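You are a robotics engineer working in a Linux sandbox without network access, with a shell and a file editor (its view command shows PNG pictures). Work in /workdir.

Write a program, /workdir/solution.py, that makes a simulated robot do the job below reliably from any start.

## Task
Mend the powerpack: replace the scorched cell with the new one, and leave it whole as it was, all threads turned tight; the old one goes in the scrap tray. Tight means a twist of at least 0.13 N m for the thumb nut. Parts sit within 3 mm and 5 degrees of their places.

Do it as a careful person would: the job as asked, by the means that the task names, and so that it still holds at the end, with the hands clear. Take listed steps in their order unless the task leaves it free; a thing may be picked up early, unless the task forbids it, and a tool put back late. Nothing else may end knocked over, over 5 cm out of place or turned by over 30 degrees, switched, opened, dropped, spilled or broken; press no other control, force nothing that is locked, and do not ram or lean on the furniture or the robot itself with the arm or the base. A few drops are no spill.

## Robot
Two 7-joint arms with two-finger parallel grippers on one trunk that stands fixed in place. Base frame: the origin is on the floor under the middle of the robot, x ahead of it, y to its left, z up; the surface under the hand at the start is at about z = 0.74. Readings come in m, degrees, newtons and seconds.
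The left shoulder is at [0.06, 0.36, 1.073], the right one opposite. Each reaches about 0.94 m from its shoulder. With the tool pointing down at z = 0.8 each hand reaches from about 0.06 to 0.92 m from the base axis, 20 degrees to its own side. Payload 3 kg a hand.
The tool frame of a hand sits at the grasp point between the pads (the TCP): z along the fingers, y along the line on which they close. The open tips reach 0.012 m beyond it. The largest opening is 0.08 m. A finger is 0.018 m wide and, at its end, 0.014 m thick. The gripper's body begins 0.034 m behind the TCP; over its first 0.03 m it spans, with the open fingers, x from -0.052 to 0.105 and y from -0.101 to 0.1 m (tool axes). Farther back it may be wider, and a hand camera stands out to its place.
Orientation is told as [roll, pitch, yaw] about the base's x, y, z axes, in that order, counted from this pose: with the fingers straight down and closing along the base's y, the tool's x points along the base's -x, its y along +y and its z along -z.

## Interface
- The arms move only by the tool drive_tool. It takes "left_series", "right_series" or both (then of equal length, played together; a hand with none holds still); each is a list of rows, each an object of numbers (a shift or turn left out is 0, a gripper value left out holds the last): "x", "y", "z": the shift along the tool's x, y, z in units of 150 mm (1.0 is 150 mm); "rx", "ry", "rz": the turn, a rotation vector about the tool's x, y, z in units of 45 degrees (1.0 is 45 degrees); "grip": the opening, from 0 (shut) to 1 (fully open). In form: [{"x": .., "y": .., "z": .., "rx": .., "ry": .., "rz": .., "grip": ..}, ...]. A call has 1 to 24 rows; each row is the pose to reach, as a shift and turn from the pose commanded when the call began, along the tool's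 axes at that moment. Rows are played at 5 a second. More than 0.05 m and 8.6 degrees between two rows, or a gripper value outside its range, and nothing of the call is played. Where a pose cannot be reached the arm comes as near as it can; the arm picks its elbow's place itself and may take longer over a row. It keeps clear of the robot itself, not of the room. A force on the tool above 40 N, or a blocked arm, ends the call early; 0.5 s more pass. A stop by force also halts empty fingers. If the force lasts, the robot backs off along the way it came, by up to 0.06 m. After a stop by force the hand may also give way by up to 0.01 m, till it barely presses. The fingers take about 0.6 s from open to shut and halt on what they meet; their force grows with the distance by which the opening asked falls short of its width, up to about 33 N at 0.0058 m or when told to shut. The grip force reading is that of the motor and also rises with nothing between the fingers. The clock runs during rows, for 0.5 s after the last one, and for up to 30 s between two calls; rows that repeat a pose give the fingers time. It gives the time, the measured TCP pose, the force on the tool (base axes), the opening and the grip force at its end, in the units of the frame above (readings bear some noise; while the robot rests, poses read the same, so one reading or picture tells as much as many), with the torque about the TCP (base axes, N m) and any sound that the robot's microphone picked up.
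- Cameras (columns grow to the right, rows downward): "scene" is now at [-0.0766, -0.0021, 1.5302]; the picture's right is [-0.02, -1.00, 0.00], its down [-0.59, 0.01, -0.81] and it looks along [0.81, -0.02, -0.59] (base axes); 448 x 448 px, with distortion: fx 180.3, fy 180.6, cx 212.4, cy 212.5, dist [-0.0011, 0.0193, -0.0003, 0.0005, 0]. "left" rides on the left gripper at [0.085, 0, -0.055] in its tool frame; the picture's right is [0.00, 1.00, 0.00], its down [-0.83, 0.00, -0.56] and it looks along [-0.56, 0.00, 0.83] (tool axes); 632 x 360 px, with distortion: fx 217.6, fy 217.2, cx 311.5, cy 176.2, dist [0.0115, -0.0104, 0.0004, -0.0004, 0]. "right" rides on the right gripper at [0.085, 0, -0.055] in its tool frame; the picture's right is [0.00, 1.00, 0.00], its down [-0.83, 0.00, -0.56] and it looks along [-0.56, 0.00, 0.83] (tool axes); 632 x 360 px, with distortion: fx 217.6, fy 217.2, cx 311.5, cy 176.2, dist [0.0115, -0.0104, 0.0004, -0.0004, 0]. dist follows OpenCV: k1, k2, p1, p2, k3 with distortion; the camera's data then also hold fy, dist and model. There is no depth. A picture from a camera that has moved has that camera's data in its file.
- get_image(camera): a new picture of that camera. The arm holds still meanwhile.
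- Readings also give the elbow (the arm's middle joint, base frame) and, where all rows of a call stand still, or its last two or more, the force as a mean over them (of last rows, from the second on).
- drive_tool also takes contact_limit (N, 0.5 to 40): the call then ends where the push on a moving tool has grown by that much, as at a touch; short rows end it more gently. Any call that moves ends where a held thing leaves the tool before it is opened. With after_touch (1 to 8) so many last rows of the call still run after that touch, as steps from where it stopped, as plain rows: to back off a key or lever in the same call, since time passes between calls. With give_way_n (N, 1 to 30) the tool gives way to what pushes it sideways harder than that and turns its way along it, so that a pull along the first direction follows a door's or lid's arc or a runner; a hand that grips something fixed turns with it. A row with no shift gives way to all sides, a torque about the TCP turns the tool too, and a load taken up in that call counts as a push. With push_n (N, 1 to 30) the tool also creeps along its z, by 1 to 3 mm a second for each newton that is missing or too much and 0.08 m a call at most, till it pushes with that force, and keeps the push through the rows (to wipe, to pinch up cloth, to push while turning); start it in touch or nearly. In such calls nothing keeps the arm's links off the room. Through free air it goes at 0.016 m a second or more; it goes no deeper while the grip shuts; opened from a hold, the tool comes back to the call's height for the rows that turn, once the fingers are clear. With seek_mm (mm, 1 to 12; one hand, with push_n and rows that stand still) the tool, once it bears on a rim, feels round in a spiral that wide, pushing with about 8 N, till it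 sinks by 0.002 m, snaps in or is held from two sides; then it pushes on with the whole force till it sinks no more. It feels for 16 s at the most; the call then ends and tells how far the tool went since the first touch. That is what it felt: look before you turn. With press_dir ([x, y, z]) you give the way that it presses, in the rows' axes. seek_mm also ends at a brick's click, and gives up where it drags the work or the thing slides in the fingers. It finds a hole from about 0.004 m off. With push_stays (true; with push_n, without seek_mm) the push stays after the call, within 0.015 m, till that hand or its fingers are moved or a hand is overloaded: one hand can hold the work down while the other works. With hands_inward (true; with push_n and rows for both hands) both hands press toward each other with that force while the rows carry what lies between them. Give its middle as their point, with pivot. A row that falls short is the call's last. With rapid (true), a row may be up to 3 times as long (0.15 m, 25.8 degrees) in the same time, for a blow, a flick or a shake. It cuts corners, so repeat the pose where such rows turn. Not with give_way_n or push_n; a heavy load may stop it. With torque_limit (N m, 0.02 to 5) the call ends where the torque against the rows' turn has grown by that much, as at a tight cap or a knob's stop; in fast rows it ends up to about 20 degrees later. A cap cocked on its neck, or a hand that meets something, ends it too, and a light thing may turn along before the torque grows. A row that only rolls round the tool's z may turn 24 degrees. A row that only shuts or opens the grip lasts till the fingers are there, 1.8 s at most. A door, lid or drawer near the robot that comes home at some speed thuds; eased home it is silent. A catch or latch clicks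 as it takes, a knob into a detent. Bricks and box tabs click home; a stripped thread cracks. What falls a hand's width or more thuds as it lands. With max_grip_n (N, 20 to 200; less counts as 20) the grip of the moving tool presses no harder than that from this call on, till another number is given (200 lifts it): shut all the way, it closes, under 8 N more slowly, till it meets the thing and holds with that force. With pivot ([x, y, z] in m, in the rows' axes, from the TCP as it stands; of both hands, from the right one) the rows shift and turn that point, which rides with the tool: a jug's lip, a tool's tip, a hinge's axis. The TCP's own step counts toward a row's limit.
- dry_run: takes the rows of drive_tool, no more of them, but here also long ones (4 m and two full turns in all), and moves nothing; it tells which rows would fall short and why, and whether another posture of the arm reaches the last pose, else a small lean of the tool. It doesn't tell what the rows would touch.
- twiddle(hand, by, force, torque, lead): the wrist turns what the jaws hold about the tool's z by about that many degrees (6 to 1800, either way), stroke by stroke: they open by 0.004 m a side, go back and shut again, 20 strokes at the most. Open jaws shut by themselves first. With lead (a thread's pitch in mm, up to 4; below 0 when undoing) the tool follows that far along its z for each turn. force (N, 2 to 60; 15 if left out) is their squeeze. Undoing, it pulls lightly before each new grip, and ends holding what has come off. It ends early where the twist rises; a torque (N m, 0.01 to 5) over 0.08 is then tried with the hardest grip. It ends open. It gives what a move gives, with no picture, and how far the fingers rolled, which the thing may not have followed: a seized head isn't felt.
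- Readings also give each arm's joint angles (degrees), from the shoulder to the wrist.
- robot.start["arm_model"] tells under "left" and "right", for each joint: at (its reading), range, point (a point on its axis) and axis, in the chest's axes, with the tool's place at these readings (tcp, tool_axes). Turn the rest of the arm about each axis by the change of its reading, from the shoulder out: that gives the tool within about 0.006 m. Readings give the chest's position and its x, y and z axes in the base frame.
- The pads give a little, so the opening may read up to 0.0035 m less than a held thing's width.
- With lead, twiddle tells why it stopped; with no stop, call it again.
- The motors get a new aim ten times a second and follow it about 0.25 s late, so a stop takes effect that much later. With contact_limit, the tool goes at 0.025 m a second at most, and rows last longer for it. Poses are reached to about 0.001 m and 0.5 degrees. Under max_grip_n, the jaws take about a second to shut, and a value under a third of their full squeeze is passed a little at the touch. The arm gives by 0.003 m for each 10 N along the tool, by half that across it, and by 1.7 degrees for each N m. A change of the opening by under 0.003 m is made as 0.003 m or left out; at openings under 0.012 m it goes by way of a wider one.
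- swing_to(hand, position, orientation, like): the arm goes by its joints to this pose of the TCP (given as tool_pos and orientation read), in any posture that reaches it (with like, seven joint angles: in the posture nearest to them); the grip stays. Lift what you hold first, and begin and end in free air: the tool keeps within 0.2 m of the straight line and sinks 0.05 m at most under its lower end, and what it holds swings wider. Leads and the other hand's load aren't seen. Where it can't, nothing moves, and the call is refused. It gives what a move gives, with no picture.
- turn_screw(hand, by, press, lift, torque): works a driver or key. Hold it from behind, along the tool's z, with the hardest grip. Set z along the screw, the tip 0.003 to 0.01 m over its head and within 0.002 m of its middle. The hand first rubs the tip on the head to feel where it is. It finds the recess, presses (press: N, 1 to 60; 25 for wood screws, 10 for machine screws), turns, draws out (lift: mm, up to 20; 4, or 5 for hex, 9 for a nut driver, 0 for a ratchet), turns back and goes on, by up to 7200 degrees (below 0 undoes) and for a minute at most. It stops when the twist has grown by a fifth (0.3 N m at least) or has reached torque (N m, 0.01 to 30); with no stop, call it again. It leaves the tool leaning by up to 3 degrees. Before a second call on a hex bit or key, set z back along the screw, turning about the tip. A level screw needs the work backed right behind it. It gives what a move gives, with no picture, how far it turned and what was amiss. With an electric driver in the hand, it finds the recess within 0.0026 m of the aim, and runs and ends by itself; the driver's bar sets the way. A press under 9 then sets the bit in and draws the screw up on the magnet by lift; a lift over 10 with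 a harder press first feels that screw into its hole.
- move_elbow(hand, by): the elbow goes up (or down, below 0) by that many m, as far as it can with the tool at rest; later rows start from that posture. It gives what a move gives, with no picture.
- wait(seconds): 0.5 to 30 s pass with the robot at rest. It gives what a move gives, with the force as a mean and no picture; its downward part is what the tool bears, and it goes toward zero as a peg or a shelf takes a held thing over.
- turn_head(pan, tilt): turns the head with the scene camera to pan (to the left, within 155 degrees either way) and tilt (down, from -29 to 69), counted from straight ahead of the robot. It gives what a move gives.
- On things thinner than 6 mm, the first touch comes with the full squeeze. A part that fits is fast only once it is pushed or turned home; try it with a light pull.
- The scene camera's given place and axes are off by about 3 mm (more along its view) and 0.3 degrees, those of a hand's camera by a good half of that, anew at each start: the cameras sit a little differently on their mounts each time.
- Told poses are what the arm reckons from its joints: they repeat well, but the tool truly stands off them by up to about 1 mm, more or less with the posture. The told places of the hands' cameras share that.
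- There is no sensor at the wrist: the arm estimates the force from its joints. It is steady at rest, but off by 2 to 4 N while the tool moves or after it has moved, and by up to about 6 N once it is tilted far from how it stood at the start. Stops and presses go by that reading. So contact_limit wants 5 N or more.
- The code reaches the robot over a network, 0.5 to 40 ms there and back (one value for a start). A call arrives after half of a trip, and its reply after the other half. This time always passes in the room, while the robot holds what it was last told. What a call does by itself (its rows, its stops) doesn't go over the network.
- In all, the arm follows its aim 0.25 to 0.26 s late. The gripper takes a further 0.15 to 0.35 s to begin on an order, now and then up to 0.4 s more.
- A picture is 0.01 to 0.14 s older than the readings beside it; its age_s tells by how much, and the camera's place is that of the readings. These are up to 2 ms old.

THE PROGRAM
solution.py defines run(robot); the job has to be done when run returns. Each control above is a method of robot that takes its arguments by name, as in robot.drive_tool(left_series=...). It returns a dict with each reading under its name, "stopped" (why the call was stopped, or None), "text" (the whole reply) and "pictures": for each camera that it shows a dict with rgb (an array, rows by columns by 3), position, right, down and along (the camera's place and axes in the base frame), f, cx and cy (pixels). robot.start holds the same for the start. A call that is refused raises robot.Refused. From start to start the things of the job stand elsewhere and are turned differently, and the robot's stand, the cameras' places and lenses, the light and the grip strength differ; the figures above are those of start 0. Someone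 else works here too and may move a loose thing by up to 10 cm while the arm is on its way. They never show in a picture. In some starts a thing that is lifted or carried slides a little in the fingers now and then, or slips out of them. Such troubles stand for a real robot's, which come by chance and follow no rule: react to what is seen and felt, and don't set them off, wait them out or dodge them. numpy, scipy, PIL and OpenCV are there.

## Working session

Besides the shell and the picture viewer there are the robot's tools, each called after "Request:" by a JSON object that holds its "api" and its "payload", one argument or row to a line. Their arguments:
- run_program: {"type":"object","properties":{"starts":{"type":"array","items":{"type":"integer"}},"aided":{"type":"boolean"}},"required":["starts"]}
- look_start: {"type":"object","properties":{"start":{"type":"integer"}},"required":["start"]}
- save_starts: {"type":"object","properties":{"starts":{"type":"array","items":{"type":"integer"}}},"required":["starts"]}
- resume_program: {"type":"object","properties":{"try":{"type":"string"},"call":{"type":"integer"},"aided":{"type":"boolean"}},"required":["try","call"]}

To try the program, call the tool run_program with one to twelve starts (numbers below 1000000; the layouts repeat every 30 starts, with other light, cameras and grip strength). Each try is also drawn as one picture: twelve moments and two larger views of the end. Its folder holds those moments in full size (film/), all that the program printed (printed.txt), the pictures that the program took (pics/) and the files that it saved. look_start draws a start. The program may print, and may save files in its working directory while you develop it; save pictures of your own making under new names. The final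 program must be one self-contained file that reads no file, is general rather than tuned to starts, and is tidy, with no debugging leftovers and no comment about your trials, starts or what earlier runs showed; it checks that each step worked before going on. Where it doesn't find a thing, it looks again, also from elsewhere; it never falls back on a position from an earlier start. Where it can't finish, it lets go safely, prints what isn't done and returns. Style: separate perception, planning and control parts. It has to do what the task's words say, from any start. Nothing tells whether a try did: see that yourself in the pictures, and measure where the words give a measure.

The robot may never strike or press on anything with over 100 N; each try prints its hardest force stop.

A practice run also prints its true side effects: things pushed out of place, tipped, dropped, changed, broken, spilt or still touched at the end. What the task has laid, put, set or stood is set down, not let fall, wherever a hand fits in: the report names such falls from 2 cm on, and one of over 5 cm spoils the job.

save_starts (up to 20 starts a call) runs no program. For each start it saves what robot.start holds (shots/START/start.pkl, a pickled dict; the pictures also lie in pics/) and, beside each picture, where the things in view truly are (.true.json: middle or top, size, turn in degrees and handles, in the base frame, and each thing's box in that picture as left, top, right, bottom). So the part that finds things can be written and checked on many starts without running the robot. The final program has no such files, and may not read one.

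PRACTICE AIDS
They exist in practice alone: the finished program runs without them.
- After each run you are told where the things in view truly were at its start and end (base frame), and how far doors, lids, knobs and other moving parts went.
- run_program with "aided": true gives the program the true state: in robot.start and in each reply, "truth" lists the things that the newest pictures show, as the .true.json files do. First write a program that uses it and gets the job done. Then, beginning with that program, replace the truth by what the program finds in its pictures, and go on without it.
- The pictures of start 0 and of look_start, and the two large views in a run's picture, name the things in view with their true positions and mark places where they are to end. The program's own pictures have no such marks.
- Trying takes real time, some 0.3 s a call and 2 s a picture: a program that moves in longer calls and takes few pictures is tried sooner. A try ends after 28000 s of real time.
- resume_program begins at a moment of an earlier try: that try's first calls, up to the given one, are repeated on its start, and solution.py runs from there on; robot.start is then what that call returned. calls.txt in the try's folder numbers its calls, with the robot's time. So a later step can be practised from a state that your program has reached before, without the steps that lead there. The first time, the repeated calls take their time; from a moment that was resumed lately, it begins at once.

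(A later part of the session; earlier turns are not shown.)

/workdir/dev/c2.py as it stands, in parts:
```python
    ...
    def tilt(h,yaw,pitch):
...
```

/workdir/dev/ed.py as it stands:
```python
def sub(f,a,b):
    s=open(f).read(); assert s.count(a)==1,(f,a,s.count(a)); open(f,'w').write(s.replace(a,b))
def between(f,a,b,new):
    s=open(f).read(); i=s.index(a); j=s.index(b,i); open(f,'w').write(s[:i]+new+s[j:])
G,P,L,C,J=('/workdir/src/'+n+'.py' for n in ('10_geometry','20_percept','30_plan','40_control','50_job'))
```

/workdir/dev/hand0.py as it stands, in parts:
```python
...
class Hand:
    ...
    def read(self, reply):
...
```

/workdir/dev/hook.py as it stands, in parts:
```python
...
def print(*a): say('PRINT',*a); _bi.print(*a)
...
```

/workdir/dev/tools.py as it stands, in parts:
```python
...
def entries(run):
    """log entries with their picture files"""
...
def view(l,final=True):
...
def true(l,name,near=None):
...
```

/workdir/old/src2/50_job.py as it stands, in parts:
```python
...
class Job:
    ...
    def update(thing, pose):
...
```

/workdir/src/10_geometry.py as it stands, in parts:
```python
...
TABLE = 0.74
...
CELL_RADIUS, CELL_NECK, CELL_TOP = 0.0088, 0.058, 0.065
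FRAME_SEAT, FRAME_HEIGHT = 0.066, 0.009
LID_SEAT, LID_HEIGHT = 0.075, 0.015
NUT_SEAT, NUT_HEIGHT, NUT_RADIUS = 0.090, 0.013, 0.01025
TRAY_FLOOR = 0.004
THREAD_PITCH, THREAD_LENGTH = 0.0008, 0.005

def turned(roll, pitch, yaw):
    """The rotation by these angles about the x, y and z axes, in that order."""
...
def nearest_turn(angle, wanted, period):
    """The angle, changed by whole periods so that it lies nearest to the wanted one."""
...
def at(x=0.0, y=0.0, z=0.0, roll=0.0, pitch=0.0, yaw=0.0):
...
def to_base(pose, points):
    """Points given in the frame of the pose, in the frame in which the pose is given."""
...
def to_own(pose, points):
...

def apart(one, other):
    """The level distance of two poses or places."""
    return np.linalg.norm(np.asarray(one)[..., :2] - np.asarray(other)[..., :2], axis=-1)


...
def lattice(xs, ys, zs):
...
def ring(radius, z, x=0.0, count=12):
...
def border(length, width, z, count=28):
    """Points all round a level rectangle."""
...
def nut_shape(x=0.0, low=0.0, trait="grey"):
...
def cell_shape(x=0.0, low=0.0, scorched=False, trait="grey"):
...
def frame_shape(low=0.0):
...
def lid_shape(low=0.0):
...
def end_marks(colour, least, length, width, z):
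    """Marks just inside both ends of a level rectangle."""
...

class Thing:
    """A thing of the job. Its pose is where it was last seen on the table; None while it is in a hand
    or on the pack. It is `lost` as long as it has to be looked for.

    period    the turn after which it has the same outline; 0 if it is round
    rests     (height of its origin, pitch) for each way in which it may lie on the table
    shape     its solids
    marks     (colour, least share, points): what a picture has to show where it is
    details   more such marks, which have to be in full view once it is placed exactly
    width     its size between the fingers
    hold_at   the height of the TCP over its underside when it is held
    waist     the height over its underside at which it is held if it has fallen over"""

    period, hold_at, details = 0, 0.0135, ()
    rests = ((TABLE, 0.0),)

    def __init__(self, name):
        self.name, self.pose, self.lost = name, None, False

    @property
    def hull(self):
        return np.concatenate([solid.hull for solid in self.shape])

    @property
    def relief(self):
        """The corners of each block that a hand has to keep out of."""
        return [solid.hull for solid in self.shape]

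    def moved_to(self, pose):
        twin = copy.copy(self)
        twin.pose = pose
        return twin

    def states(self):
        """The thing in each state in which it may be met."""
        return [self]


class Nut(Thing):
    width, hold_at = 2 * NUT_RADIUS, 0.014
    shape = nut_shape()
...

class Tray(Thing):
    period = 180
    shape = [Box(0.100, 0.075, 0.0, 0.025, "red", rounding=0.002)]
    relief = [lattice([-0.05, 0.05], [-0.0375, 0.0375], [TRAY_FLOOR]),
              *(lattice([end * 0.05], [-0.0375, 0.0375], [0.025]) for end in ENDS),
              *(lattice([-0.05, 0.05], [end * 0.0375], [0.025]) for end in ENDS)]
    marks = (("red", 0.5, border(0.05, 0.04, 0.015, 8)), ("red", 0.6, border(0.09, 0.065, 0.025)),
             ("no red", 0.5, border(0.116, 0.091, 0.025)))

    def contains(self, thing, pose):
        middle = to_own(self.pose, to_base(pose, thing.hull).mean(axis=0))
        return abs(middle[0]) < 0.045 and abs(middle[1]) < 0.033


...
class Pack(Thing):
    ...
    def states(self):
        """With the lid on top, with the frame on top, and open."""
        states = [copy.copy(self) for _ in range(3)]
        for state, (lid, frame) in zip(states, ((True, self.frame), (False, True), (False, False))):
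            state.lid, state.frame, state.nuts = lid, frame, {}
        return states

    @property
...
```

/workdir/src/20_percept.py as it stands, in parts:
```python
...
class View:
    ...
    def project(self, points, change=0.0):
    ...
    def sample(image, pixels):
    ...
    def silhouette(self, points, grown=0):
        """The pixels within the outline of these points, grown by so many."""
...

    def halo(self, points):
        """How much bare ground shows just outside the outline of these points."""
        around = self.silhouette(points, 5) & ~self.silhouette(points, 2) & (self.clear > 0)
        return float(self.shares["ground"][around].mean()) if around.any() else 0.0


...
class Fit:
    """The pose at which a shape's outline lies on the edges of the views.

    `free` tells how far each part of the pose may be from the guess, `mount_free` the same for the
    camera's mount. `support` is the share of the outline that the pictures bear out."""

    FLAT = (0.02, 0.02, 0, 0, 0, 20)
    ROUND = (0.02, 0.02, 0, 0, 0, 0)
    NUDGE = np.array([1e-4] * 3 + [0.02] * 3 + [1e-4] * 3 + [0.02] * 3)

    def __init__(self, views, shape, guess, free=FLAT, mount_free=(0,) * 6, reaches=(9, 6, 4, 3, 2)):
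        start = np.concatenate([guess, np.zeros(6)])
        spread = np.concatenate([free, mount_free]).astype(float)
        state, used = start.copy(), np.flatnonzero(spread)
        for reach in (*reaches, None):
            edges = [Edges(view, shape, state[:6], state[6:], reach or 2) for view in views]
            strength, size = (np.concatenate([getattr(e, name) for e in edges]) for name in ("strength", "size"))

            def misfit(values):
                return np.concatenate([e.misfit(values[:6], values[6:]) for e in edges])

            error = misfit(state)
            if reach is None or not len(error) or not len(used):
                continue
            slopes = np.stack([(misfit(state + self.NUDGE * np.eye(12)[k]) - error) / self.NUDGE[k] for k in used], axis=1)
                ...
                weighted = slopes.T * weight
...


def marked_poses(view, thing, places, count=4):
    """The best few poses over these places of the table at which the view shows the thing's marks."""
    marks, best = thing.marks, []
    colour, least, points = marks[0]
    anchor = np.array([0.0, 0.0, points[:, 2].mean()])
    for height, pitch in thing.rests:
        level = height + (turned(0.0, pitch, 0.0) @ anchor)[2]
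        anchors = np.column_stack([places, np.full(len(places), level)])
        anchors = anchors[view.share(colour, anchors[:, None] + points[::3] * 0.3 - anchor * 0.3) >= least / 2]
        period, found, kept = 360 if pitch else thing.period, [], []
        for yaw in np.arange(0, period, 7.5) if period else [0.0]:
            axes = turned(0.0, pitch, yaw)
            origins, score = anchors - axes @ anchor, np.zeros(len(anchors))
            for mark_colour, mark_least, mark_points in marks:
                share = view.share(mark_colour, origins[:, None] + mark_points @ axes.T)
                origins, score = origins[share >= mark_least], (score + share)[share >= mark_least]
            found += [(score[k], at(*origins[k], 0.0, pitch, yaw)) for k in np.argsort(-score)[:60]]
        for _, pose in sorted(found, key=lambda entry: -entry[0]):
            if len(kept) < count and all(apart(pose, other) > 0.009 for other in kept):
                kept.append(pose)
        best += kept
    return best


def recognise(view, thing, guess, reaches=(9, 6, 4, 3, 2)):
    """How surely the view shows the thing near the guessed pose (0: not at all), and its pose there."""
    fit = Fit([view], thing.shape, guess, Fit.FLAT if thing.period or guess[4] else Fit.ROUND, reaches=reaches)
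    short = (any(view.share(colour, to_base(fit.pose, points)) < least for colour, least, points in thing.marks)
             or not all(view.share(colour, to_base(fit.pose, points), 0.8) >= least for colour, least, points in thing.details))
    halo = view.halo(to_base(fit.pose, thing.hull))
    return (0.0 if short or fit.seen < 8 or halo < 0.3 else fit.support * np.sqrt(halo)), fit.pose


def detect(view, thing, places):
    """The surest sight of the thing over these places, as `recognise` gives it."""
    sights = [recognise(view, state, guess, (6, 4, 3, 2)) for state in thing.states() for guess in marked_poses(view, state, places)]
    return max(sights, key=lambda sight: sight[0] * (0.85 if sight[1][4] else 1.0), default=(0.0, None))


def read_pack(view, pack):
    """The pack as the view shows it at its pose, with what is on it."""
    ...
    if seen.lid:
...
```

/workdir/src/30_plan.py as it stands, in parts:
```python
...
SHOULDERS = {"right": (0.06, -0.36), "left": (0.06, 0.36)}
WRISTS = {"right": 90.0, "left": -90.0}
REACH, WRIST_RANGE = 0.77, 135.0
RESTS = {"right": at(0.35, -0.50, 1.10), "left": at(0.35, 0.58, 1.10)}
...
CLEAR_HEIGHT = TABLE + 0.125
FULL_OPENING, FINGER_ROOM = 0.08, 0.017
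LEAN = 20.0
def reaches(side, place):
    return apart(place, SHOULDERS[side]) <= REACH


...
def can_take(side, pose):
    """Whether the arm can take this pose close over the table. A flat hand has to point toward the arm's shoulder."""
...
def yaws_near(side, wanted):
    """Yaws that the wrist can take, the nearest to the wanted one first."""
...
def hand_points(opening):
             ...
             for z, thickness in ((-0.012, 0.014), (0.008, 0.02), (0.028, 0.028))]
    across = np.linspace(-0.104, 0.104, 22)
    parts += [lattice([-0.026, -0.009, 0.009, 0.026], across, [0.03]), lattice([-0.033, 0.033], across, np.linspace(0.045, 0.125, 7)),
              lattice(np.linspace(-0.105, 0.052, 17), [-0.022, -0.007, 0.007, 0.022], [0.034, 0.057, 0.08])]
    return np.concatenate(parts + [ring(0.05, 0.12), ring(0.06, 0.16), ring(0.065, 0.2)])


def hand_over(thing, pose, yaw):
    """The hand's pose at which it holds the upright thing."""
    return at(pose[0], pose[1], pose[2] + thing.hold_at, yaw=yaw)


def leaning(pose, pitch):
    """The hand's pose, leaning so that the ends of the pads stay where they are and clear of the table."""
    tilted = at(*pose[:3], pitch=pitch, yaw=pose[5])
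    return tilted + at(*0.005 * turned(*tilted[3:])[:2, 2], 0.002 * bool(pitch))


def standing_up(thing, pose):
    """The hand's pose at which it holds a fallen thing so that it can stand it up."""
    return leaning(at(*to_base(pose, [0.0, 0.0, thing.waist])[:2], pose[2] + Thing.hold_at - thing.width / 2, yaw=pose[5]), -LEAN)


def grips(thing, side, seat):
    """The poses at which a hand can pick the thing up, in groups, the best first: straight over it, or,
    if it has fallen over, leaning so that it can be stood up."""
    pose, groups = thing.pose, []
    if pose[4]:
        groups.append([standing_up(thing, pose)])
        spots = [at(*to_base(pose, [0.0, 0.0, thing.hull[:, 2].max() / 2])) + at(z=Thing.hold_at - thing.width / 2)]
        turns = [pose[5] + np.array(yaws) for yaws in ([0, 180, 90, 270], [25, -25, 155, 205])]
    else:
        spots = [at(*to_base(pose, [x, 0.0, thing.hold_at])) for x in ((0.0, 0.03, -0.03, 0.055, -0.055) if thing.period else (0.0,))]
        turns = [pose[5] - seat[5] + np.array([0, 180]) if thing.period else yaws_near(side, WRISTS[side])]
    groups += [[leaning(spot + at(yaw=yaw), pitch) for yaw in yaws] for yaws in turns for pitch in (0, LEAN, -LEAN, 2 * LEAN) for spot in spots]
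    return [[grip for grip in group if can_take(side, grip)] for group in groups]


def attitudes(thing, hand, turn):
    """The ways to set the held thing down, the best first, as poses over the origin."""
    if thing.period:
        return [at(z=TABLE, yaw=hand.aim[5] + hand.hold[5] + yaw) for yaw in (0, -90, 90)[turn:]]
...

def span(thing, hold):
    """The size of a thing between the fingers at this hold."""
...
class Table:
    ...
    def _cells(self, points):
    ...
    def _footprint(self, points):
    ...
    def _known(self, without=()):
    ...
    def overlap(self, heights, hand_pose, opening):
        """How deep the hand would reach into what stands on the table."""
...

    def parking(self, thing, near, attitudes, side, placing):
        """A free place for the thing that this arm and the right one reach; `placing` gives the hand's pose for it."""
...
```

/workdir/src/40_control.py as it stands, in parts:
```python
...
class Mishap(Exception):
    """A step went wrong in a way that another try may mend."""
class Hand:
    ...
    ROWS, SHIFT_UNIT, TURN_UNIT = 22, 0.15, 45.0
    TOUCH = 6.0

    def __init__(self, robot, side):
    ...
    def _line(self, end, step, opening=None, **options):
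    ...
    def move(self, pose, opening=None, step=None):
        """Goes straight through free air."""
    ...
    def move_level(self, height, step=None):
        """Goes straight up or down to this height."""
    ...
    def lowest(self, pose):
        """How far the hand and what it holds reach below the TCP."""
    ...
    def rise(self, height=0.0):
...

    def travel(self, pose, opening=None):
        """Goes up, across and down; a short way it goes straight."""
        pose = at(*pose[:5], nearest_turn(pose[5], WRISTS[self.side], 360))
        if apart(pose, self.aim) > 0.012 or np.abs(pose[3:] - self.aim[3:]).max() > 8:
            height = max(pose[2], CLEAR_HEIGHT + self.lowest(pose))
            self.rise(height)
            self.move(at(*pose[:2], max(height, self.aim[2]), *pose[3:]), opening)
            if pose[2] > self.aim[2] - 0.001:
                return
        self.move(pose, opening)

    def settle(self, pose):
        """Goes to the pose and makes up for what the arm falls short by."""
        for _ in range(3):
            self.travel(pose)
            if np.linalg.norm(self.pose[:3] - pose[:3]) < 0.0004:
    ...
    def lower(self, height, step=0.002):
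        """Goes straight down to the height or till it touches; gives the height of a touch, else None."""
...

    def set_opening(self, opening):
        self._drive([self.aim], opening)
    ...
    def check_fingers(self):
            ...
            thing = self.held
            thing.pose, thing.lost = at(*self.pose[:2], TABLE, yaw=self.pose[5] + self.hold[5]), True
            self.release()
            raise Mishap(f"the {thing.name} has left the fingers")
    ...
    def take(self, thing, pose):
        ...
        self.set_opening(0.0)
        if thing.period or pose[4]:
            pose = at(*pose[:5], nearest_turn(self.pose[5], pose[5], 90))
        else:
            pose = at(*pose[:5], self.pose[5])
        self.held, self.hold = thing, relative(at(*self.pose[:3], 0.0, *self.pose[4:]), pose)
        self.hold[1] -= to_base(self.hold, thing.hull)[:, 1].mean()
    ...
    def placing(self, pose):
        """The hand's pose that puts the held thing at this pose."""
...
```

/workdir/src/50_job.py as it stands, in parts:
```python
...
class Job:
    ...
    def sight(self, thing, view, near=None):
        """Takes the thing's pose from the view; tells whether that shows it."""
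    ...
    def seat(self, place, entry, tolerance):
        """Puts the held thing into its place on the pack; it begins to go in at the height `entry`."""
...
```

View /workdir/v/a.png

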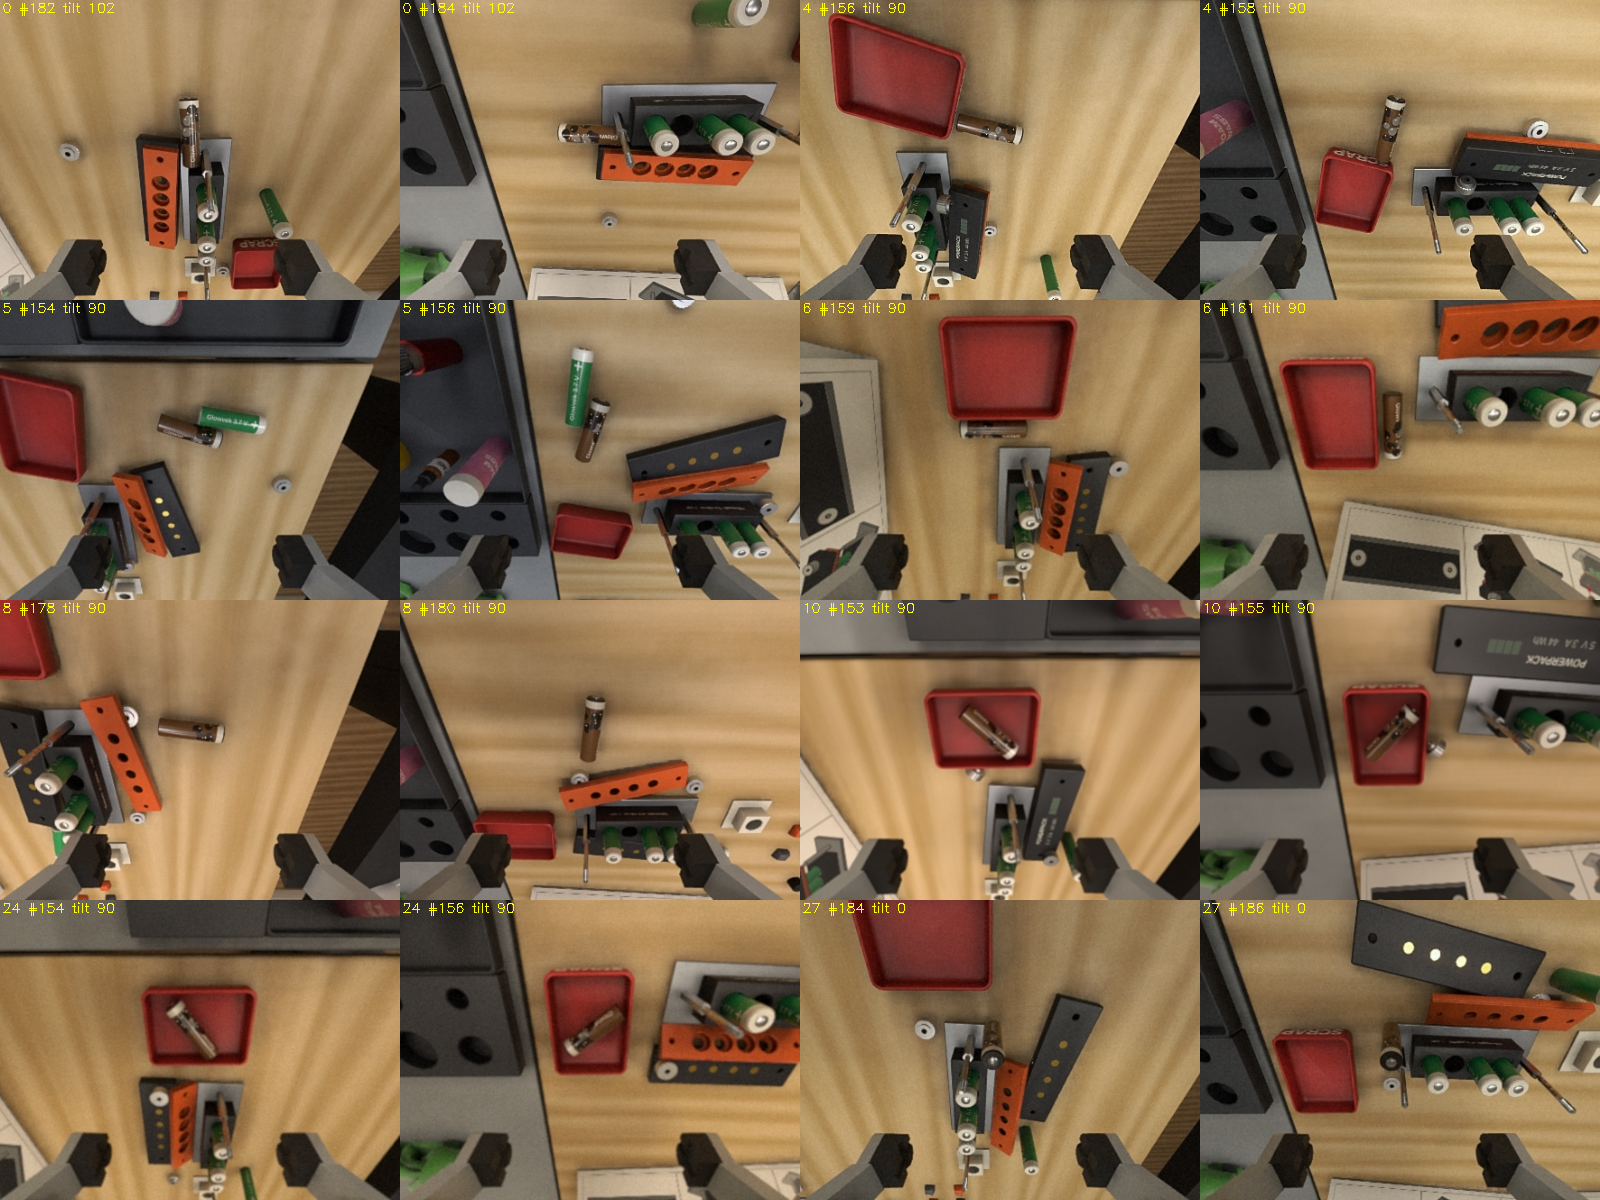

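```bash
cd /workdir && mkdir -p old/src6 && cp src/* old/src6/ && grep -n "moved_to\|\.rests\|\.states()" src/*.py && nproc && cd dev && cat > w3.py <<'E'
from tools import *
# colour statistics on the lying scorched cell, and on wood in shadow
import re
for r in sorted(glob.glob('/workdir/runs/037_*'))+['/workdir/runs/035_start14']:
    for l in entries(r):
        t=true(l,'scorched cell')
        if not t or abs(t['tilt']-90)>15 or l['pose'][2]>0.95 or apart(t['centre'],l['pose'])>0.02: continue
        v=view(l); sm=cv2.GaussianBlur(v.rgb.astype(np.float32),(0,0),0.7); r_,g,b=np.log(sm+8).transpose(2,0,1)
        wood=(r_-g>0.05)&(r_-g<0.4)&(g-b>0.2)&(g-b<0.8)&(g>np.log(70))&(v.clear>0); sm*=np.array([190,156,103.])/np.median(sm[wood],axis=0)
        P=at(*t['centre'],yaw=t['yaw']+90); pts=to_base(P,lattice(np.linspace(-0.024,0.024,25),np.linspace(-0.005,0.005,5),[0.0]))
        c=v.sample(sm[...,0],v.project(pts)),v.sample(sm[...,1],v.project(pts)),v.sample(sm[...,2],v.project(pts)); R,G,B=np.log(np.array(c)+8)
        pts=to_base(P,lattice(np.linspace(-0.024,0.024,25),[-0.014,0.014],[0.0])); d=[v.sample(sm[...,k],v.project(pts)) for k in range(3)]; R2,G2,B2=np.log(np.array(d)+8)
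        q=lambda x:np.percentile(x,[15,50,85]).round(2)
        print(r[-8:],l['n'],'g',q(c[1]).round(),'r-g',q(R-G),'g-b',q(G-B),'| around g',q(d[1]).round(),q(R2-G2),q(G2-B2))
E
python3 w3.py
```

```text
src/10_geometry.py:226:    def moved_to(self, pose):
src/20_percept.py:201:    for height, pitch in thing.rests:
src/20_percept.py:231:    sights = [recognise(view, state, guess, (6, 4, 3, 2)) for state in thing.states() for guess in marked_poses(view, state, places)]
src/20_percept.py:237:    seen = max(pack.states(), key=lambda state: recognise(view, state, pack.pose, (3, 2))[0])
2
7_start0 182 g [ 77.  98. 116.] r-g [0.04 0.14 0.19] g-b [0.07 0.19 0.31] | around g [ 45.  85. 116.] [0.11 0.19 0.27] [0.17 0.33 0.37]
7_start0 184 g [ 63.  78. 125.] r-g [0.07 0.19 0.32] g-b [0.09 0.3  0.45] | around g [ 57.  87. 119.] [0.17 0.21 0.31] [0.21 0.37 0.42]
7_start0 187 g [ 44.  65. 115.] r-g [0.09 0.21 0.26] g-b [0.15 0.3  0.38] | around g [ 34.  83. 107.] [0.15 0.19 0.39] [0.25 0.33 0.44]
_start10 153 g [ 59.  75. 113.] r-g [0.14 0.25 0.36] g-b [0.13 0.24 0.36] | around g [36. 50. 67.] [0.62 0.7  0.86] [0.07 0.08 0.1 ]
_start10 155 g [39. 58. 82.] r-g [0.2  0.32 0.38] g-b [0.2  0.36 0.46] | around g [28. 32. 64.] [0.69 0.89 0.94] [0.08 0.11 0.13]
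_start10 158 g [33. 68. 88.] r-g [0.14 0.24 0.53] g-b [0.15 0.23 0.44] | around g [41. 46. 61.] [0.48 0.53 0.58] [0.09 0.09 0.1 ]
_start24 154 g [ 62.  98. 140.] r-g [0.08 0.16 0.32] g-b [0.08 0.15 0.27] | around g [37. 50. 55.] [0.72 0.78 0.93] [0.06 0.08 0.11]
_start24 156 g [50. 71. 98.] r-g [0.15 0.29 0.37] g-b [0.14 0.27 0.43] | around g [35. 41. 56.] [0.73 0.89 0.95] [0.08 0.13 0.16]
_start24 159 g [ 32.  75. 108.] r-g [0.12 0.22 0.51] g-b [0.12 0.21 0.46] | around g [38. 55. 79.] [0.49 0.54 0.62] [0.07 0.08 0.1 ]
7_start4 156 g [ 50.  74. 121.] r-g [0.11 0.26 0.37] g-b [0.13 0.28 0.46] | around g [ 83. 108. 147.] [0.17 0.19 0.22] [0.32 0.34 0.37]
7_start4 158 g [ 48.  63. 101.] r-g [0.1  0.27 0.37] g-b [0.14 0.32 0.49] | around g [ 91. 100. 118.] [0.18 0.2  0.21] [0.33 0.35 0.36]
7_start4 161 g [ 58.  78. 106.] r-g [0.1  0.22 0.35] g-b [0.13 0.26 0.46] | around g [100. 111. 121.] [0.17 0.18 0.19] [0.3  0.31 0.33]
7_start5 154 g [ 43.  61. 104.] r-g [0.11 0.19 0.36] g-b [0.11 0.23 0.49] | around g [ 74. 122. 144.] [-0.74  0.17  0.2 ] [0.29 0.33 0.51]
7_start5 156 g [ 44.  66. 110.] r-g [0.08 0.2  0.34] g-b [0.13 0.24 0.41] | around g [ 80. 110. 129.] [-0.79  0.17  0.2 ] [0.31 0.35 0.59]
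7_start5 159 g [ 45.  88. 114.] r-g [0.09 0.2  0.31] g-b [0.12 0.22 0.36] | around g [ 61. 104. 121.] [-0.51  0.16  0.2 ] [0.28 0.31 0.48]
7_start6 159 g [ 19.  91. 111.] r-g [0.11 0.22 0.6 ] g-b [0.1  0.18 0.5 ] | around g [ 20.  61. 128.] [0.18 0.78 1.43] [0.28 0.32 0.35]
7_start6 161 g [39. 61. 77.] r-g [0.19 0.34 0.44] g-b [0.27 0.45 0.56] | around g [ 47.  76. 109.] [0.18 0.38 0.67] [0.3  0.36 0.4 ]
7_start6 164 g [ 39.  66. 120.] r-g [0.14 0.22 0.44] g-b [0.16 0.28 0.5 ] | around g [ 47.  77. 117.] [0.15 0.32 0.59] [0.26 0.3  0.33]
7_start8 178 g [ 50.  68. 112.] r-g [0.15 0.28 0.39] g-b [0.15 0.3  0.53] | around g [ 87. 112. 148.] [0.18 0.2  0.22] [0.33 0.36 0.39]
7_start8 180 g [45. 62. 71.] r-g [0.15 0.34 0.38] g-b [0.16 0.42 0.54] | around g [ 89. 113. 129.] [0.17 0.19 0.21] [0.3  0.33 0.37]
7_start8 183 g [44. 68. 98.] r-g [0.18 0.31 0.4 ] g-b [0.21 0.38 0.57] | around g [100. 121. 139.] [0.16 0.18 0.2 ] [0.3  0.31 0.34]
_start14 357 g [ 59.  90. 129.] r-g [0.06 0.13 0.28] g-b [0.11 0.17 0.36] | around g [ 94. 123. 139.] [0.16 0.17 0.17] [0.28 0.3  0.32]
```

```bash
cd /workdir/dev && cat > f1.py <<'E'
from ed import *
# ---------------- geometry
sub(G,"NUT_SEAT, NUT_HEIGHT, NUT_RADIUS = 0.090, 0.013, 0.01025\n","NUT_SEAT, NUT_HEIGHT, NUT_RADIUS = 0.090, 0.013, 0.01025\nCOLLAR_HEIGHT, COLLAR_RADIUS = 0.0022, 0.006\n")
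sub(G,'''def apart(one, other):''','''def tilt(pose):
    """The angle between the pose's z and the z of the frame in which it is given."""
    return np.degrees(np.arccos(np.clip(turned(*pose[3:])[2, 2], -1, 1)))


def apart(one, other):''')
between(G,"class Thing:","class Tray(Thing):",'''class Thing:
    """A thing of the job. Its pose is where it was last seen; None while it is in a hand or in its place
    on the pack. It is `lost` as long as it has to be looked for, and `strayed` from a fall till it has
    been set down upright again.

    period     the turn after which it has the same outline; 0 if it is round
    rest       the height of its origin and its pitch as it lies
    play       how far each part of its pose may be from a guess
    trust      how much a sight of it counts, next to one in its usual state
    shape      its solids
    marks      (colour, least share, points): what a picture has to show where it is
    details    more such marks, which have to be in full view once it is placed exactly
    surround   the colour that shows around it
    underside  a mark that shows if it is upside down
    width      its size between the fingers
    hold_at    the height of the TCP over its underside when it is held
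    waist      the height over its underside at which it is held if it has fallen over
    leans      the pitches of the hand that picks it up and sets it down to stand it up"""

    period, hold_at, trust, details, surround, underside = 0, 0.0135, 1.0, (), "ground", None
    rest, play = (TABLE, 0.0), (0.02, 0.02, 0, 0, 0, 20)

    def __init__(self, name):
        self.name, self.pose, self.lost, self.strayed = name, None, False, False

    @property
    def hull(self):
        return np.concatenate([solid.hull for solid in self.shape])

    @property
    def relief(self):
        """The corners of each block that a hand has to keep out of."""
        return [solid.hull for solid in self.shape]

    @property
    def middle(self):
        return to_base(self.pose, (self.hull.min(axis=0) + self.hull.max(axis=0)) / 2)

    @property
    def floor(self):
        """The height of its lowest point."""
        return to_base(self.pose, self.hull)[:, 2].min()

    def but(self, **changes):
        twin = copy.copy(self)
        vars(twin).update(changes)
        return twin

    def states(self):
        """The thing in each state in which it may be met."""
        return [self]


class Nut(Thing):
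    width, hold_at, waist, leans, play = 2 * NUT_RADIUS, 0.014, 0.0076, (-30.0, 45.0), (0.02, 0.02, 0, 0, 0, 0)
    shape = nut_shape()
    marks = (("steel", 0.6, ring(0.0068, NUT_HEIGHT)), ("no steel", 0.5, ring(0.018, 0.009)))
    details = (("hole", 0.5, ring(0.0003, NUT_HEIGHT, count=4)), ("no hole", 0.6, ring(0.0068, NUT_HEIGHT)),
               ("no steel", 0.55, ring(0.015, NUT_HEIGHT)))


class Cell(Thing):
    width, hold_at, waist, leans, play = 2 * CELL_RADIUS, 0.063, 0.05, (-20.0, 70.0), Nut.play

    def __init__(self, name, scorched=False):
        super().__init__(name)
        self.shape = cell_shape(scorched=scorched)
        sleeve = np.concatenate([ring(0.005, z, count=4) for z in (0.006, 0.018, 0.03)])
        cap = lattice([0.003, 0.006], [-0.003, 0.0, 0.003], [0.0625])
        self.marks = (("brown" if scorched else "green", 0.35, sleeve), ("no ground" if scorched else "pale", 0.25, cap),
                      ("ground", 0.3, ring(0.018, 0.02)))

    def states(self):
        return [self, self.but(rest=(TABLE + CELL_RADIUS, -90.0), play=Thing.play, trust=0.85)]


class Frame(Thing):
    period, width = 180, 0.034
    shape = frame_shape()
    marks = (("orange", 0.7, border(0.10, 0.026, FRAME_HEIGHT, 10)), *end_marks("orange", 0.5, 0.146, 0.034, FRAME_HEIGHT),
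             ("no orange", 0.7, border(0.17, 0.06, FRAME_HEIGHT, 14)))


class Lid(Thing):
    """Its lettering is on the side of its +x. The frame may cling to it and then lies under it."""

    period, width = 180, 0.044
    shape = lid_shape()
    marks = (("dark", 0.7, border(0.10, 0.034, LID_HEIGHT, 10)), *end_marks("dark", 0.6, 0.156, 0.044, LID_HEIGHT),
             ("wood", 0.4, border(0.18, 0.07, LID_HEIGHT, 14)))
    LETTERING = lattice(np.linspace(0.004, 0.036, 17), np.linspace(-0.011, 0.011, 12), [LID_HEIGHT])

    def states(self):
        return [self, self.but(rest=(TABLE + FRAME_HEIGHT, 0.0))]


''')
sub(G,'''        states = [copy.copy(self) for _ in range(3)]
        for state, (lid, frame) in zip(states, ((True, self.frame), (False, True), (False, False))):
            state.lid, state.frame, state.nuts = lid, frame, {}
        return states
''','''        return [self.but(lid=lid, frame=frame, nuts={}) for lid, frame in ((True, self.frame), (False, True), (False, False))]
''')
# ---------------- perception
sub(P,'''    FLAT = (0.02, 0.02, 0, 0, 0, 20)
    ROUND = (0.02, 0.02, 0, 0, 0, 0)
''','')
sub(P,"free=FLAT,","free=Thing.play,")
sub(P,'''    def halo(self, points):
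        """How much bare ground shows just outside the outline of these points."""
        around = self.silhouette(points, 5) & ~self.silhouette(points, 2) & (self.clear > 0)
        return float(self.shares["ground"][around].mean()) if around.any() else 0.0
''','''    def halo(self, colour, points):
        """How much of a colour shows just outside the outline of these points."""
        around = self.silhouette(points, 5) & ~self.silhouette(points, 2) & (self.clear > 0)
        return float(self.shares[colour][around].mean()) if around.any() else 0.0
''')
between(P,"def marked_poses(","def read_pack(",'''def marked_poses(view, thing, places, count=4):
    """The best few poses over these places of the table at which the view shows the thing's marks."""
    marks, (height, pitch) = thing.marks, thing.rest
    colour, least, points = marks[0]
    anchor = np.array([0.0, 0.0, points[:, 2].mean()])
    anchors = np.column_stack([places, np.full(len(places), height + (turned(0.0, pitch, 0.0) @ anchor)[2])])
    anchors = anchors[view.share(colour, anchors[:, None] + points[::3] * 0.3 - anchor * 0.3) >= least / 2]
    period, found, kept = 360 if pitch else thing.period, [], []
    for yaw in np.arange(0, period, 7.5) if period else [0.0]:
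        axes = turned(0.0, pitch, yaw)
        origins, score = anchors - axes @ anchor, np.zeros(len(anchors))
        for mark_colour, mark_least, mark_points in marks:
            share = view.share(mark_colour, origins[:, None] + mark_points @ axes.T)
            origins, score = origins[share >= mark_least], (score + share)[share >= mark_least]
        found += [(score[k], at(*origins[k], 0.0, pitch, yaw)) for k in np.argsort(-score)[:60]]
    for _, pose in sorted(found, key=lambda entry: -entry[0]):
        if len(kept) < count and all(apart(pose, other) > 0.009 for other in kept):
            kept.append(pose)
    return kept


def recognise(view, thing, guess, reaches=(9, 6, 4, 3, 2)):
    """How surely the view shows the thing near the guessed pose (0: not at all), and its pose there."""
    fit = Fit([view], thing.shape, guess, thing.play, reaches=reaches)
    short = (any(view.share(colour, to_base(fit.pose, points)) < least for colour, least, points in thing.marks)
             or not all(view.share(colour, to_base(fit.pose, points), 0.8) >= least for colour, least, points in thing.details))
    halo = view.halo(thing.surround, to_base(fit.pose, thing.hull))
    return (0.0 if short or fit.seen < 8 or halo < 0.3 else fit.support * np.sqrt(halo)), fit.pose


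def detect(view, thing, places):
    """The surest sight of the thing over these places, as `recognise` gives it."""
    sights = [(recognise(view, state, guess, (6, 4, 3, 2)), state.trust)
              for state in thing.states() for guess in marked_poses(view, state, places)]
    return max(sights, key=lambda sight: sight[0][0] * sight[1], default=[(0.0, None)])[0]


''')
# ---------------- planning
sub(L,"REACH, WRIST_RANGE = 0.77, 135.0","LEAST_REACH, REACH, WRIST_RANGE = 0.28, 0.77, 120.0")
sub(L,"    return apart(place, SHOULDERS[side]) <= REACH\n","    distance = apart(place, SHOULDERS[side])\n    return (distance >= LEAST_REACH) & (distance <= REACH)\n")
between(L,"    across = np.linspace(-0.104","def span(",'''    across = np.linspace(-0.104, 0.104, 22)
    parts += [lattice([-0.026, -0.009, 0.009, 0.026], across, [0.03]), lattice([-0.033, 0.033], across, np.linspace(0.045, 0.125, 7))]
    parts += [lattice([x], [-0.022, -0.007, 0.007, 0.022], [z]) for x, z in (
        (-0.108, 0.07), (-0.1, 0.057), (-0.089, 0.044), (-0.078, 0.05), (-0.067, 0.057), (-0.055, 0.065), (-0.043, 0.074),
        (0.04, 0.04), (0.054, 0.04), (0.054, 0.062), (0.054, 0.084))]
    return np.concatenate(parts + [ring(0.05, 0.12), ring(0.06, 0.16), ring(0.065, 0.2)])


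def hand_over(thing, pose, yaw):
    """The hand's pose at which it holds the upright thing."""
    return at(pose[0], pose[1], pose[2] + thing.hold_at, yaw=yaw)


def leaning(pose, pitch):
    """The hand's pose, leaning so that the ends of the pads stay where they are and as high as they are."""
    tilted = at(*pose[:3], pitch=pitch, yaw=pose[5])
    tips = to_base(tilted, [[-0.009, 0.0, -0.012], [0.009, 0.0, -0.012]])
    return tilted + at(*0.005 * turned(*tilted[3:])[:2, 2], pose[2] - 0.012 - tips[:, 2].min())


def standing_up(thing, yaw):
    """The hand's pose at which it holds a fallen thing so that it can stand it up."""
    waist = to_base(thing.pose, [0.0, 0.0, thing.waist])
    return leaning(at(*waist[:2], thing.floor + Thing.hold_at, yaw=yaw), thing.leans[0])


def grips(thing, side, seat):
    """The poses at which a hand can pick the thing up, in groups, the best first: straight over it, or,
    if it has fallen over, leaning so that it can be stood up."""
    pose, groups, any_yaw = thing.pose, [], yaws_near(side, WRISTS[side])
    if thing.period:
        if 40 < tilt(pose) < 140:
            return []
        depth = np.ptp(to_base(at(roll=pose[3]), thing.hull)[:, 2]) / 2
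        spots = [at(*thing.middle + x * turned(*pose[3:])[:, 0]) + at(z=thing.hold_at - depth) for x in (0.0, 0.03, -0.03, 0.055, -0.055)]
        turns = [pose[5] - seat[5] + np.array([0, 180])]
    elif tilt(pose) < 45:
        spots, turns = [hand_over(thing, pose, 0.0)], [any_yaw]
    else:
        lying = tilt(pose) < 135
        groups = [[standing_up(thing, yaw) for yaw in ([pose[5]] if lying else any_yaw)]]
        spots = [at(*thing.middle[:2], thing.floor + Thing.hold_at)]
        turns = [pose[5] + np.array(yaws) for yaws in ([0, 180, 90, 270], [25, -25, 155, 205])] if lying else [any_yaw]
    groups += [[leaning(spot + at(yaw=yaw), pitch) for yaw in yaws] for yaws in turns for pitch in (0, LEAN, -LEAN, 2 * LEAN) for spot in spots]
    return [[grip for grip in group if can_take(side, grip)] for group in groups]


def attitudes(hand, turn):
    """The ways to set the held thing down, the best first, as poses over the origin. A round thing is
    stood up as far as the hand can lean, and left to drop the last few degrees to its rest."""
    thing, axes = hand.held, turned(*hand.hold[3:])
    if thing.period:
        pitch = 0.0 if axes[2, 2] > 0 else -180.0
        yaws = hand.aim[5] + (0.0 if axes[1, 1] > 0 else 180.0) + np.array([-90, 90] if turn else [0, -90, 90])
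    else:
        most = nearest_turn(np.degrees(np.arctan2(axes[0, 2], axes[2, 2])), -90, 360) + thing.leans[1]
        pitch = min(most, 90 * np.floor((min(most, 0.0) + LEAN) / 90)) if axes[1, 1] > 0.95 else -90.0
        yaws = sorted(np.arange(0, 360, 30), key=lambda yaw: abs(nearest_turn(yaw - hand.aim[5], 0, 360)))
    hand_pose = hand.placing(at(pitch=pitch))
    return [at(z=TABLE + hand.lowest(hand_pose) - hand_pose[2], pitch=pitch, yaw=yaw) for yaw in yaws]


def settled(thing, pose):
    """The pose in which the thing comes to rest on the table from this one."""
    level = at(*pose[:2], pitch=nearest_turn(0.0, pose[4], 90), yaw=pose[5])
    return level + at(z=TABLE - to_base(level, thing.hull)[:, 2].min())


''')
between(L,"    def parking(self","# =====",'''    def _room(self, thing):
        """How far each place is from the nearest one that is not free for the thing."""
        return self.STEP * ndimage.distance_transform_edt(self.bare & (self._known((thing,)) == 0))

    def lies_free(self, thing):
        return thing.floor < TABLE + 0.012 and self._room(thing)[self._footprint(to_base(thing.pose, thing.hull))].min() > 0.008

    def parking(self, hand, near, turn):
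        """A free place for the held thing from which it can be picked up again: near the given one,
        and best with nothing but the bare table on the way there."""
        thing, side = hand.held, hand.side
        heights, room, ways = self.heights(), self._room(thing), attitudes(hand, turn)
        outline = np.concatenate([thing.hull, border(*np.ptp(thing.hull[:, :2], axis=0), 0.0)]) if thing.period else thing.hull
        for margin in self.MARGINS:
            points = self.POINTS[(room.ravel() > margin + thing.width / 2) & (self.POINTS[:, 0] > 0.33)][::3]
            points = points[reaches("right", points) & reaches(side, points)]
            routes = (points + share * (hand.aim[:3] - points) for share in np.linspace(0.1, 0.6, 6))
            crowding = sum(np.maximum(0.03 - room[tuple(self._cells(route).T)], 0.0) for route in routes)
            for point, way in product(points[np.argsort(apart(points, near) + crowding)], ways):
                pose = way + at(*point[:2])
                if room[tuple(self._cells(to_base(pose, outline)).T)].min() > margin and can_take(side, hand.placing(pose)):
                    left = thing.but(pose=settled(thing, pose))
                    next_grip = [standing_up(left, pose[5])] if not thing.period and tilt(left.pose) > 45 else []
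                    if all(can_take("right", grip) for grip in next_grip) and all(
                            self.overlap(heights, grip, thing.width + 2 * FINGER_ROOM) < 0.002 for grip in [hand.placing(pose), *next_grip]):
                        return pose
        return None

    def dragging(self, thing):
        """The side of the hand, its pose with the fingertips on top of the thing, and the shift
        that drags the thing toward the open table."""
        heights, room = self.heights((thing,)), self._room(thing)
        ease = np.where(room > 0, np.minimum(room, 0.05), -0.1)
        covered = self.POINTS[self._footprint(to_base(thing.pose, thing.hull)).ravel()]
        shift = max((at(*way) for way in ring(0.09, 0.0, count=24)),
                    key=lambda way: sum(ease[tuple(self._cells(covered + share * way[:3]).T)].sum() for share in (0.2, 0.4, 0.7, 1.0)))
        top = at(*thing.middle[:2], to_base(thing.pose, thing.hull)[:, 2].max() + 0.012)
        for side in SHOULDERS:
            poses = [leaning(top + at(yaw=yaw), pitch) for pitch in (0, LEAN, 2 * LEAN) for yaw in yaws_near(side, WRISTS[side])]
            for pose in (pose for pose in poses if can_take(side, pose) and can_take(side, pose + shift)):
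                if all(self.overlap(heights, pose + share * shift - at(z=0.004), 0.0) < 0.002 for share in (0.0, 0.3, 0.6, 1.0)):
                    return side, pose, shift
        return None, None, None


''') if False else None
s=open(L).read(); i=s.index("    def parking(self")
s=s[:i]+'''    def _room(self, thing):
        """How far each place is from the nearest one that is not free for the thing."""
        return self.STEP * ndimage.distance_transform_edt(self.bare & (self._known((thing,)) == 0))

    def lies_free(self, thing):
        return thing.floor < TABLE + 0.012 and self._room(thing)[self._footprint(to_base(thing.pose, thing.hull))].min() > 0.008

    def parking(self, hand, near, turn):
        """A free place for the held thing from which it can be picked up again: near the given one,
        and best with nothing but the bare table on the way there."""
        thing, side = hand.held, hand.side
        heights, room, ways = self.heights(), self._room(thing), attitudes(hand, turn)
        outline = np.concatenate([thing.hull, border(*np.ptp(thing.hull[:, :2], axis=0), 0.0)]) if thing.period else thing.hull
        for margin in self.MARGINS:
            points = self.POINTS[(room.ravel() > margin + thing.width / 2) & (self.POINTS[:, 0] > 0.33)][::3]
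            points = points[reaches("right", points) & reaches(side, points)]
            routes = (points + share * (hand.aim[:3] - points) for share in np.linspace(0.1, 0.6, 6))
            crowding = sum(np.maximum(0.03 - room[tuple(self._cells(route).T)], 0.0) for route in routes)
            for point, way in product(points[np.argsort(apart(points, near) + crowding)], ways):
                pose = way + at(*point[:2])
                if room[tuple(self._cells(to_base(pose, outline)).T)].min() > margin and can_take(side, hand.placing(pose)):
                    left = thing.but(pose=settled(thing, pose))
                    next_grip = [standing_up(left, pose[5])] if not thing.period and tilt(left.pose) > 45 else []
                    if all(can_take("right", grip) for grip in next_grip) and all(
                            self.overlap(heights, grip, thing.width + 2 * FINGER_ROOM) < 0.002 for grip in [hand.placing(pose), *next_grip]):
                        return pose
        return None

    def dragging(self, thing):
        """The side of the hand, its pose with the fingertips on top of the thing, and the shift
        that drags the thing toward the open table; None if no hand gets there."""
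        heights, room = self.heights((thing,)), self._room(thing)
        ease = np.where(room > 0, np.minimum(room, 0.05), -0.1)
        covered = self.POINTS[self._footprint(to_base(thing.pose, thing.hull)).ravel()]
        shift = max((at(*way) for way in ring(0.09, 0.0, count=24)),
                    key=lambda way: sum(ease[tuple(self._cells(covered + share * way[:3]).T)].sum() for share in (0.2, 0.4, 0.7, 1.0)))
        top = at(*thing.middle[:2], to_base(thing.pose, thing.hull)[:, 2].max() + 0.012)
        for side in SHOULDERS:
            poses = [leaning(top + at(yaw=yaw), pitch) for pitch in (0, LEAN, 2 * LEAN) for yaw in yaws_near(side, WRISTS[side])]
            for pose in (pose for pose in poses if can_take(side, pose) and can_take(side, pose + shift)):
                if all(self.overlap(heights, pose + share * shift, 0.0) < 0.002 for share in (0.0, 0.3, 0.6, 1.0)):
                    return side, pose, shift
        return None, None, None


'''
open(L,'w').write(s)
# ---------------- control
between(C,"    def travel(self","    def settle(",'''    def travel(self, pose, opening=None):
        """Goes up, across and down, and feels its way where things may stand; a short way it goes straight."""
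        pose = at(*pose[:5], nearest_turn(pose[5], WRISTS[self.side], 360))
        if apart(pose, self.aim) <= 0.012 and np.abs(pose[3:] - self.aim[3:]).max() <= 8:
            self.move(pose, opening)
            return
        height = max(pose[2], CLEAR_HEIGHT + self.lowest(pose))
        self.rise(height)
        self.move(at(*pose[:2], max(height, self.aim[2]), *pose[3:]), opening)
        if self.aim[2] > height + 0.001:
            self.move_level(height)
        if height > pose[2] + 0.001 and self.lower(pose[2], 0.005):
            raise Mishap(f"the {self.side} hand met something on the way down")

''')
sub(C,'''    def set_opening(self, opening):''','''    def drag(self, shift):
        """Goes level by the shift while the fingertips press down on what they touch."""
        down = to_own(self.aim, self.aim[:3] - (0.0, 0.0, 1.0)) * self.TO_TOOL
        self._line(self.aim + shift, 0.005, push_n=self.PRESS, press_dir=down.tolist())
        self.aim = self.pose.copy()

    def set_opening(self, opening):''')
sub(C,"    TOUCH = 6.0\n","    TOUCH, PRESS = 6.0, 6.0\n")
sub(C,'''            thing.pose, thing.lost = at(*self.pose[:2], TABLE, yaw=self.pose[5] + self.hold[5]), True
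''','''            thing.pose = at(*self.pose[:2], TABLE, yaw=self.pose[5] + self.hold[5])
            thing.lost = thing.strayed = True
''')
sub(C,'''        if thing.period or pose[4]:
            pose = at(*pose[:5], nearest_turn(self.pose[5], pose[5], 90))
        else:
            pose = at(*pose[:5], self.pose[5])
''','''        has_heading = thing.period or 45 < tilt(pose) < 135
        pose = at(*pose[:3], nearest_turn(0.0, pose[3], 180), pose[4], nearest_turn(self.pose[5], pose[5], 90) if has_heading else self.pose[5])
''')
E
python3 f1.py; cd ..; tail -5 src/30_plan.py; head -5 src/40_control.py
```

```text
                if all(self.overlap(heights, pose + share * shift, 0.0) < 0.002 for share in (0.0, 0.3, 0.6, 1.0)):
                    return side, pose, shift
        return None, None, None


# ========================================================================= control


class Mishap(Exception):
    """A step went wrong in a way that another try may mend."""
```

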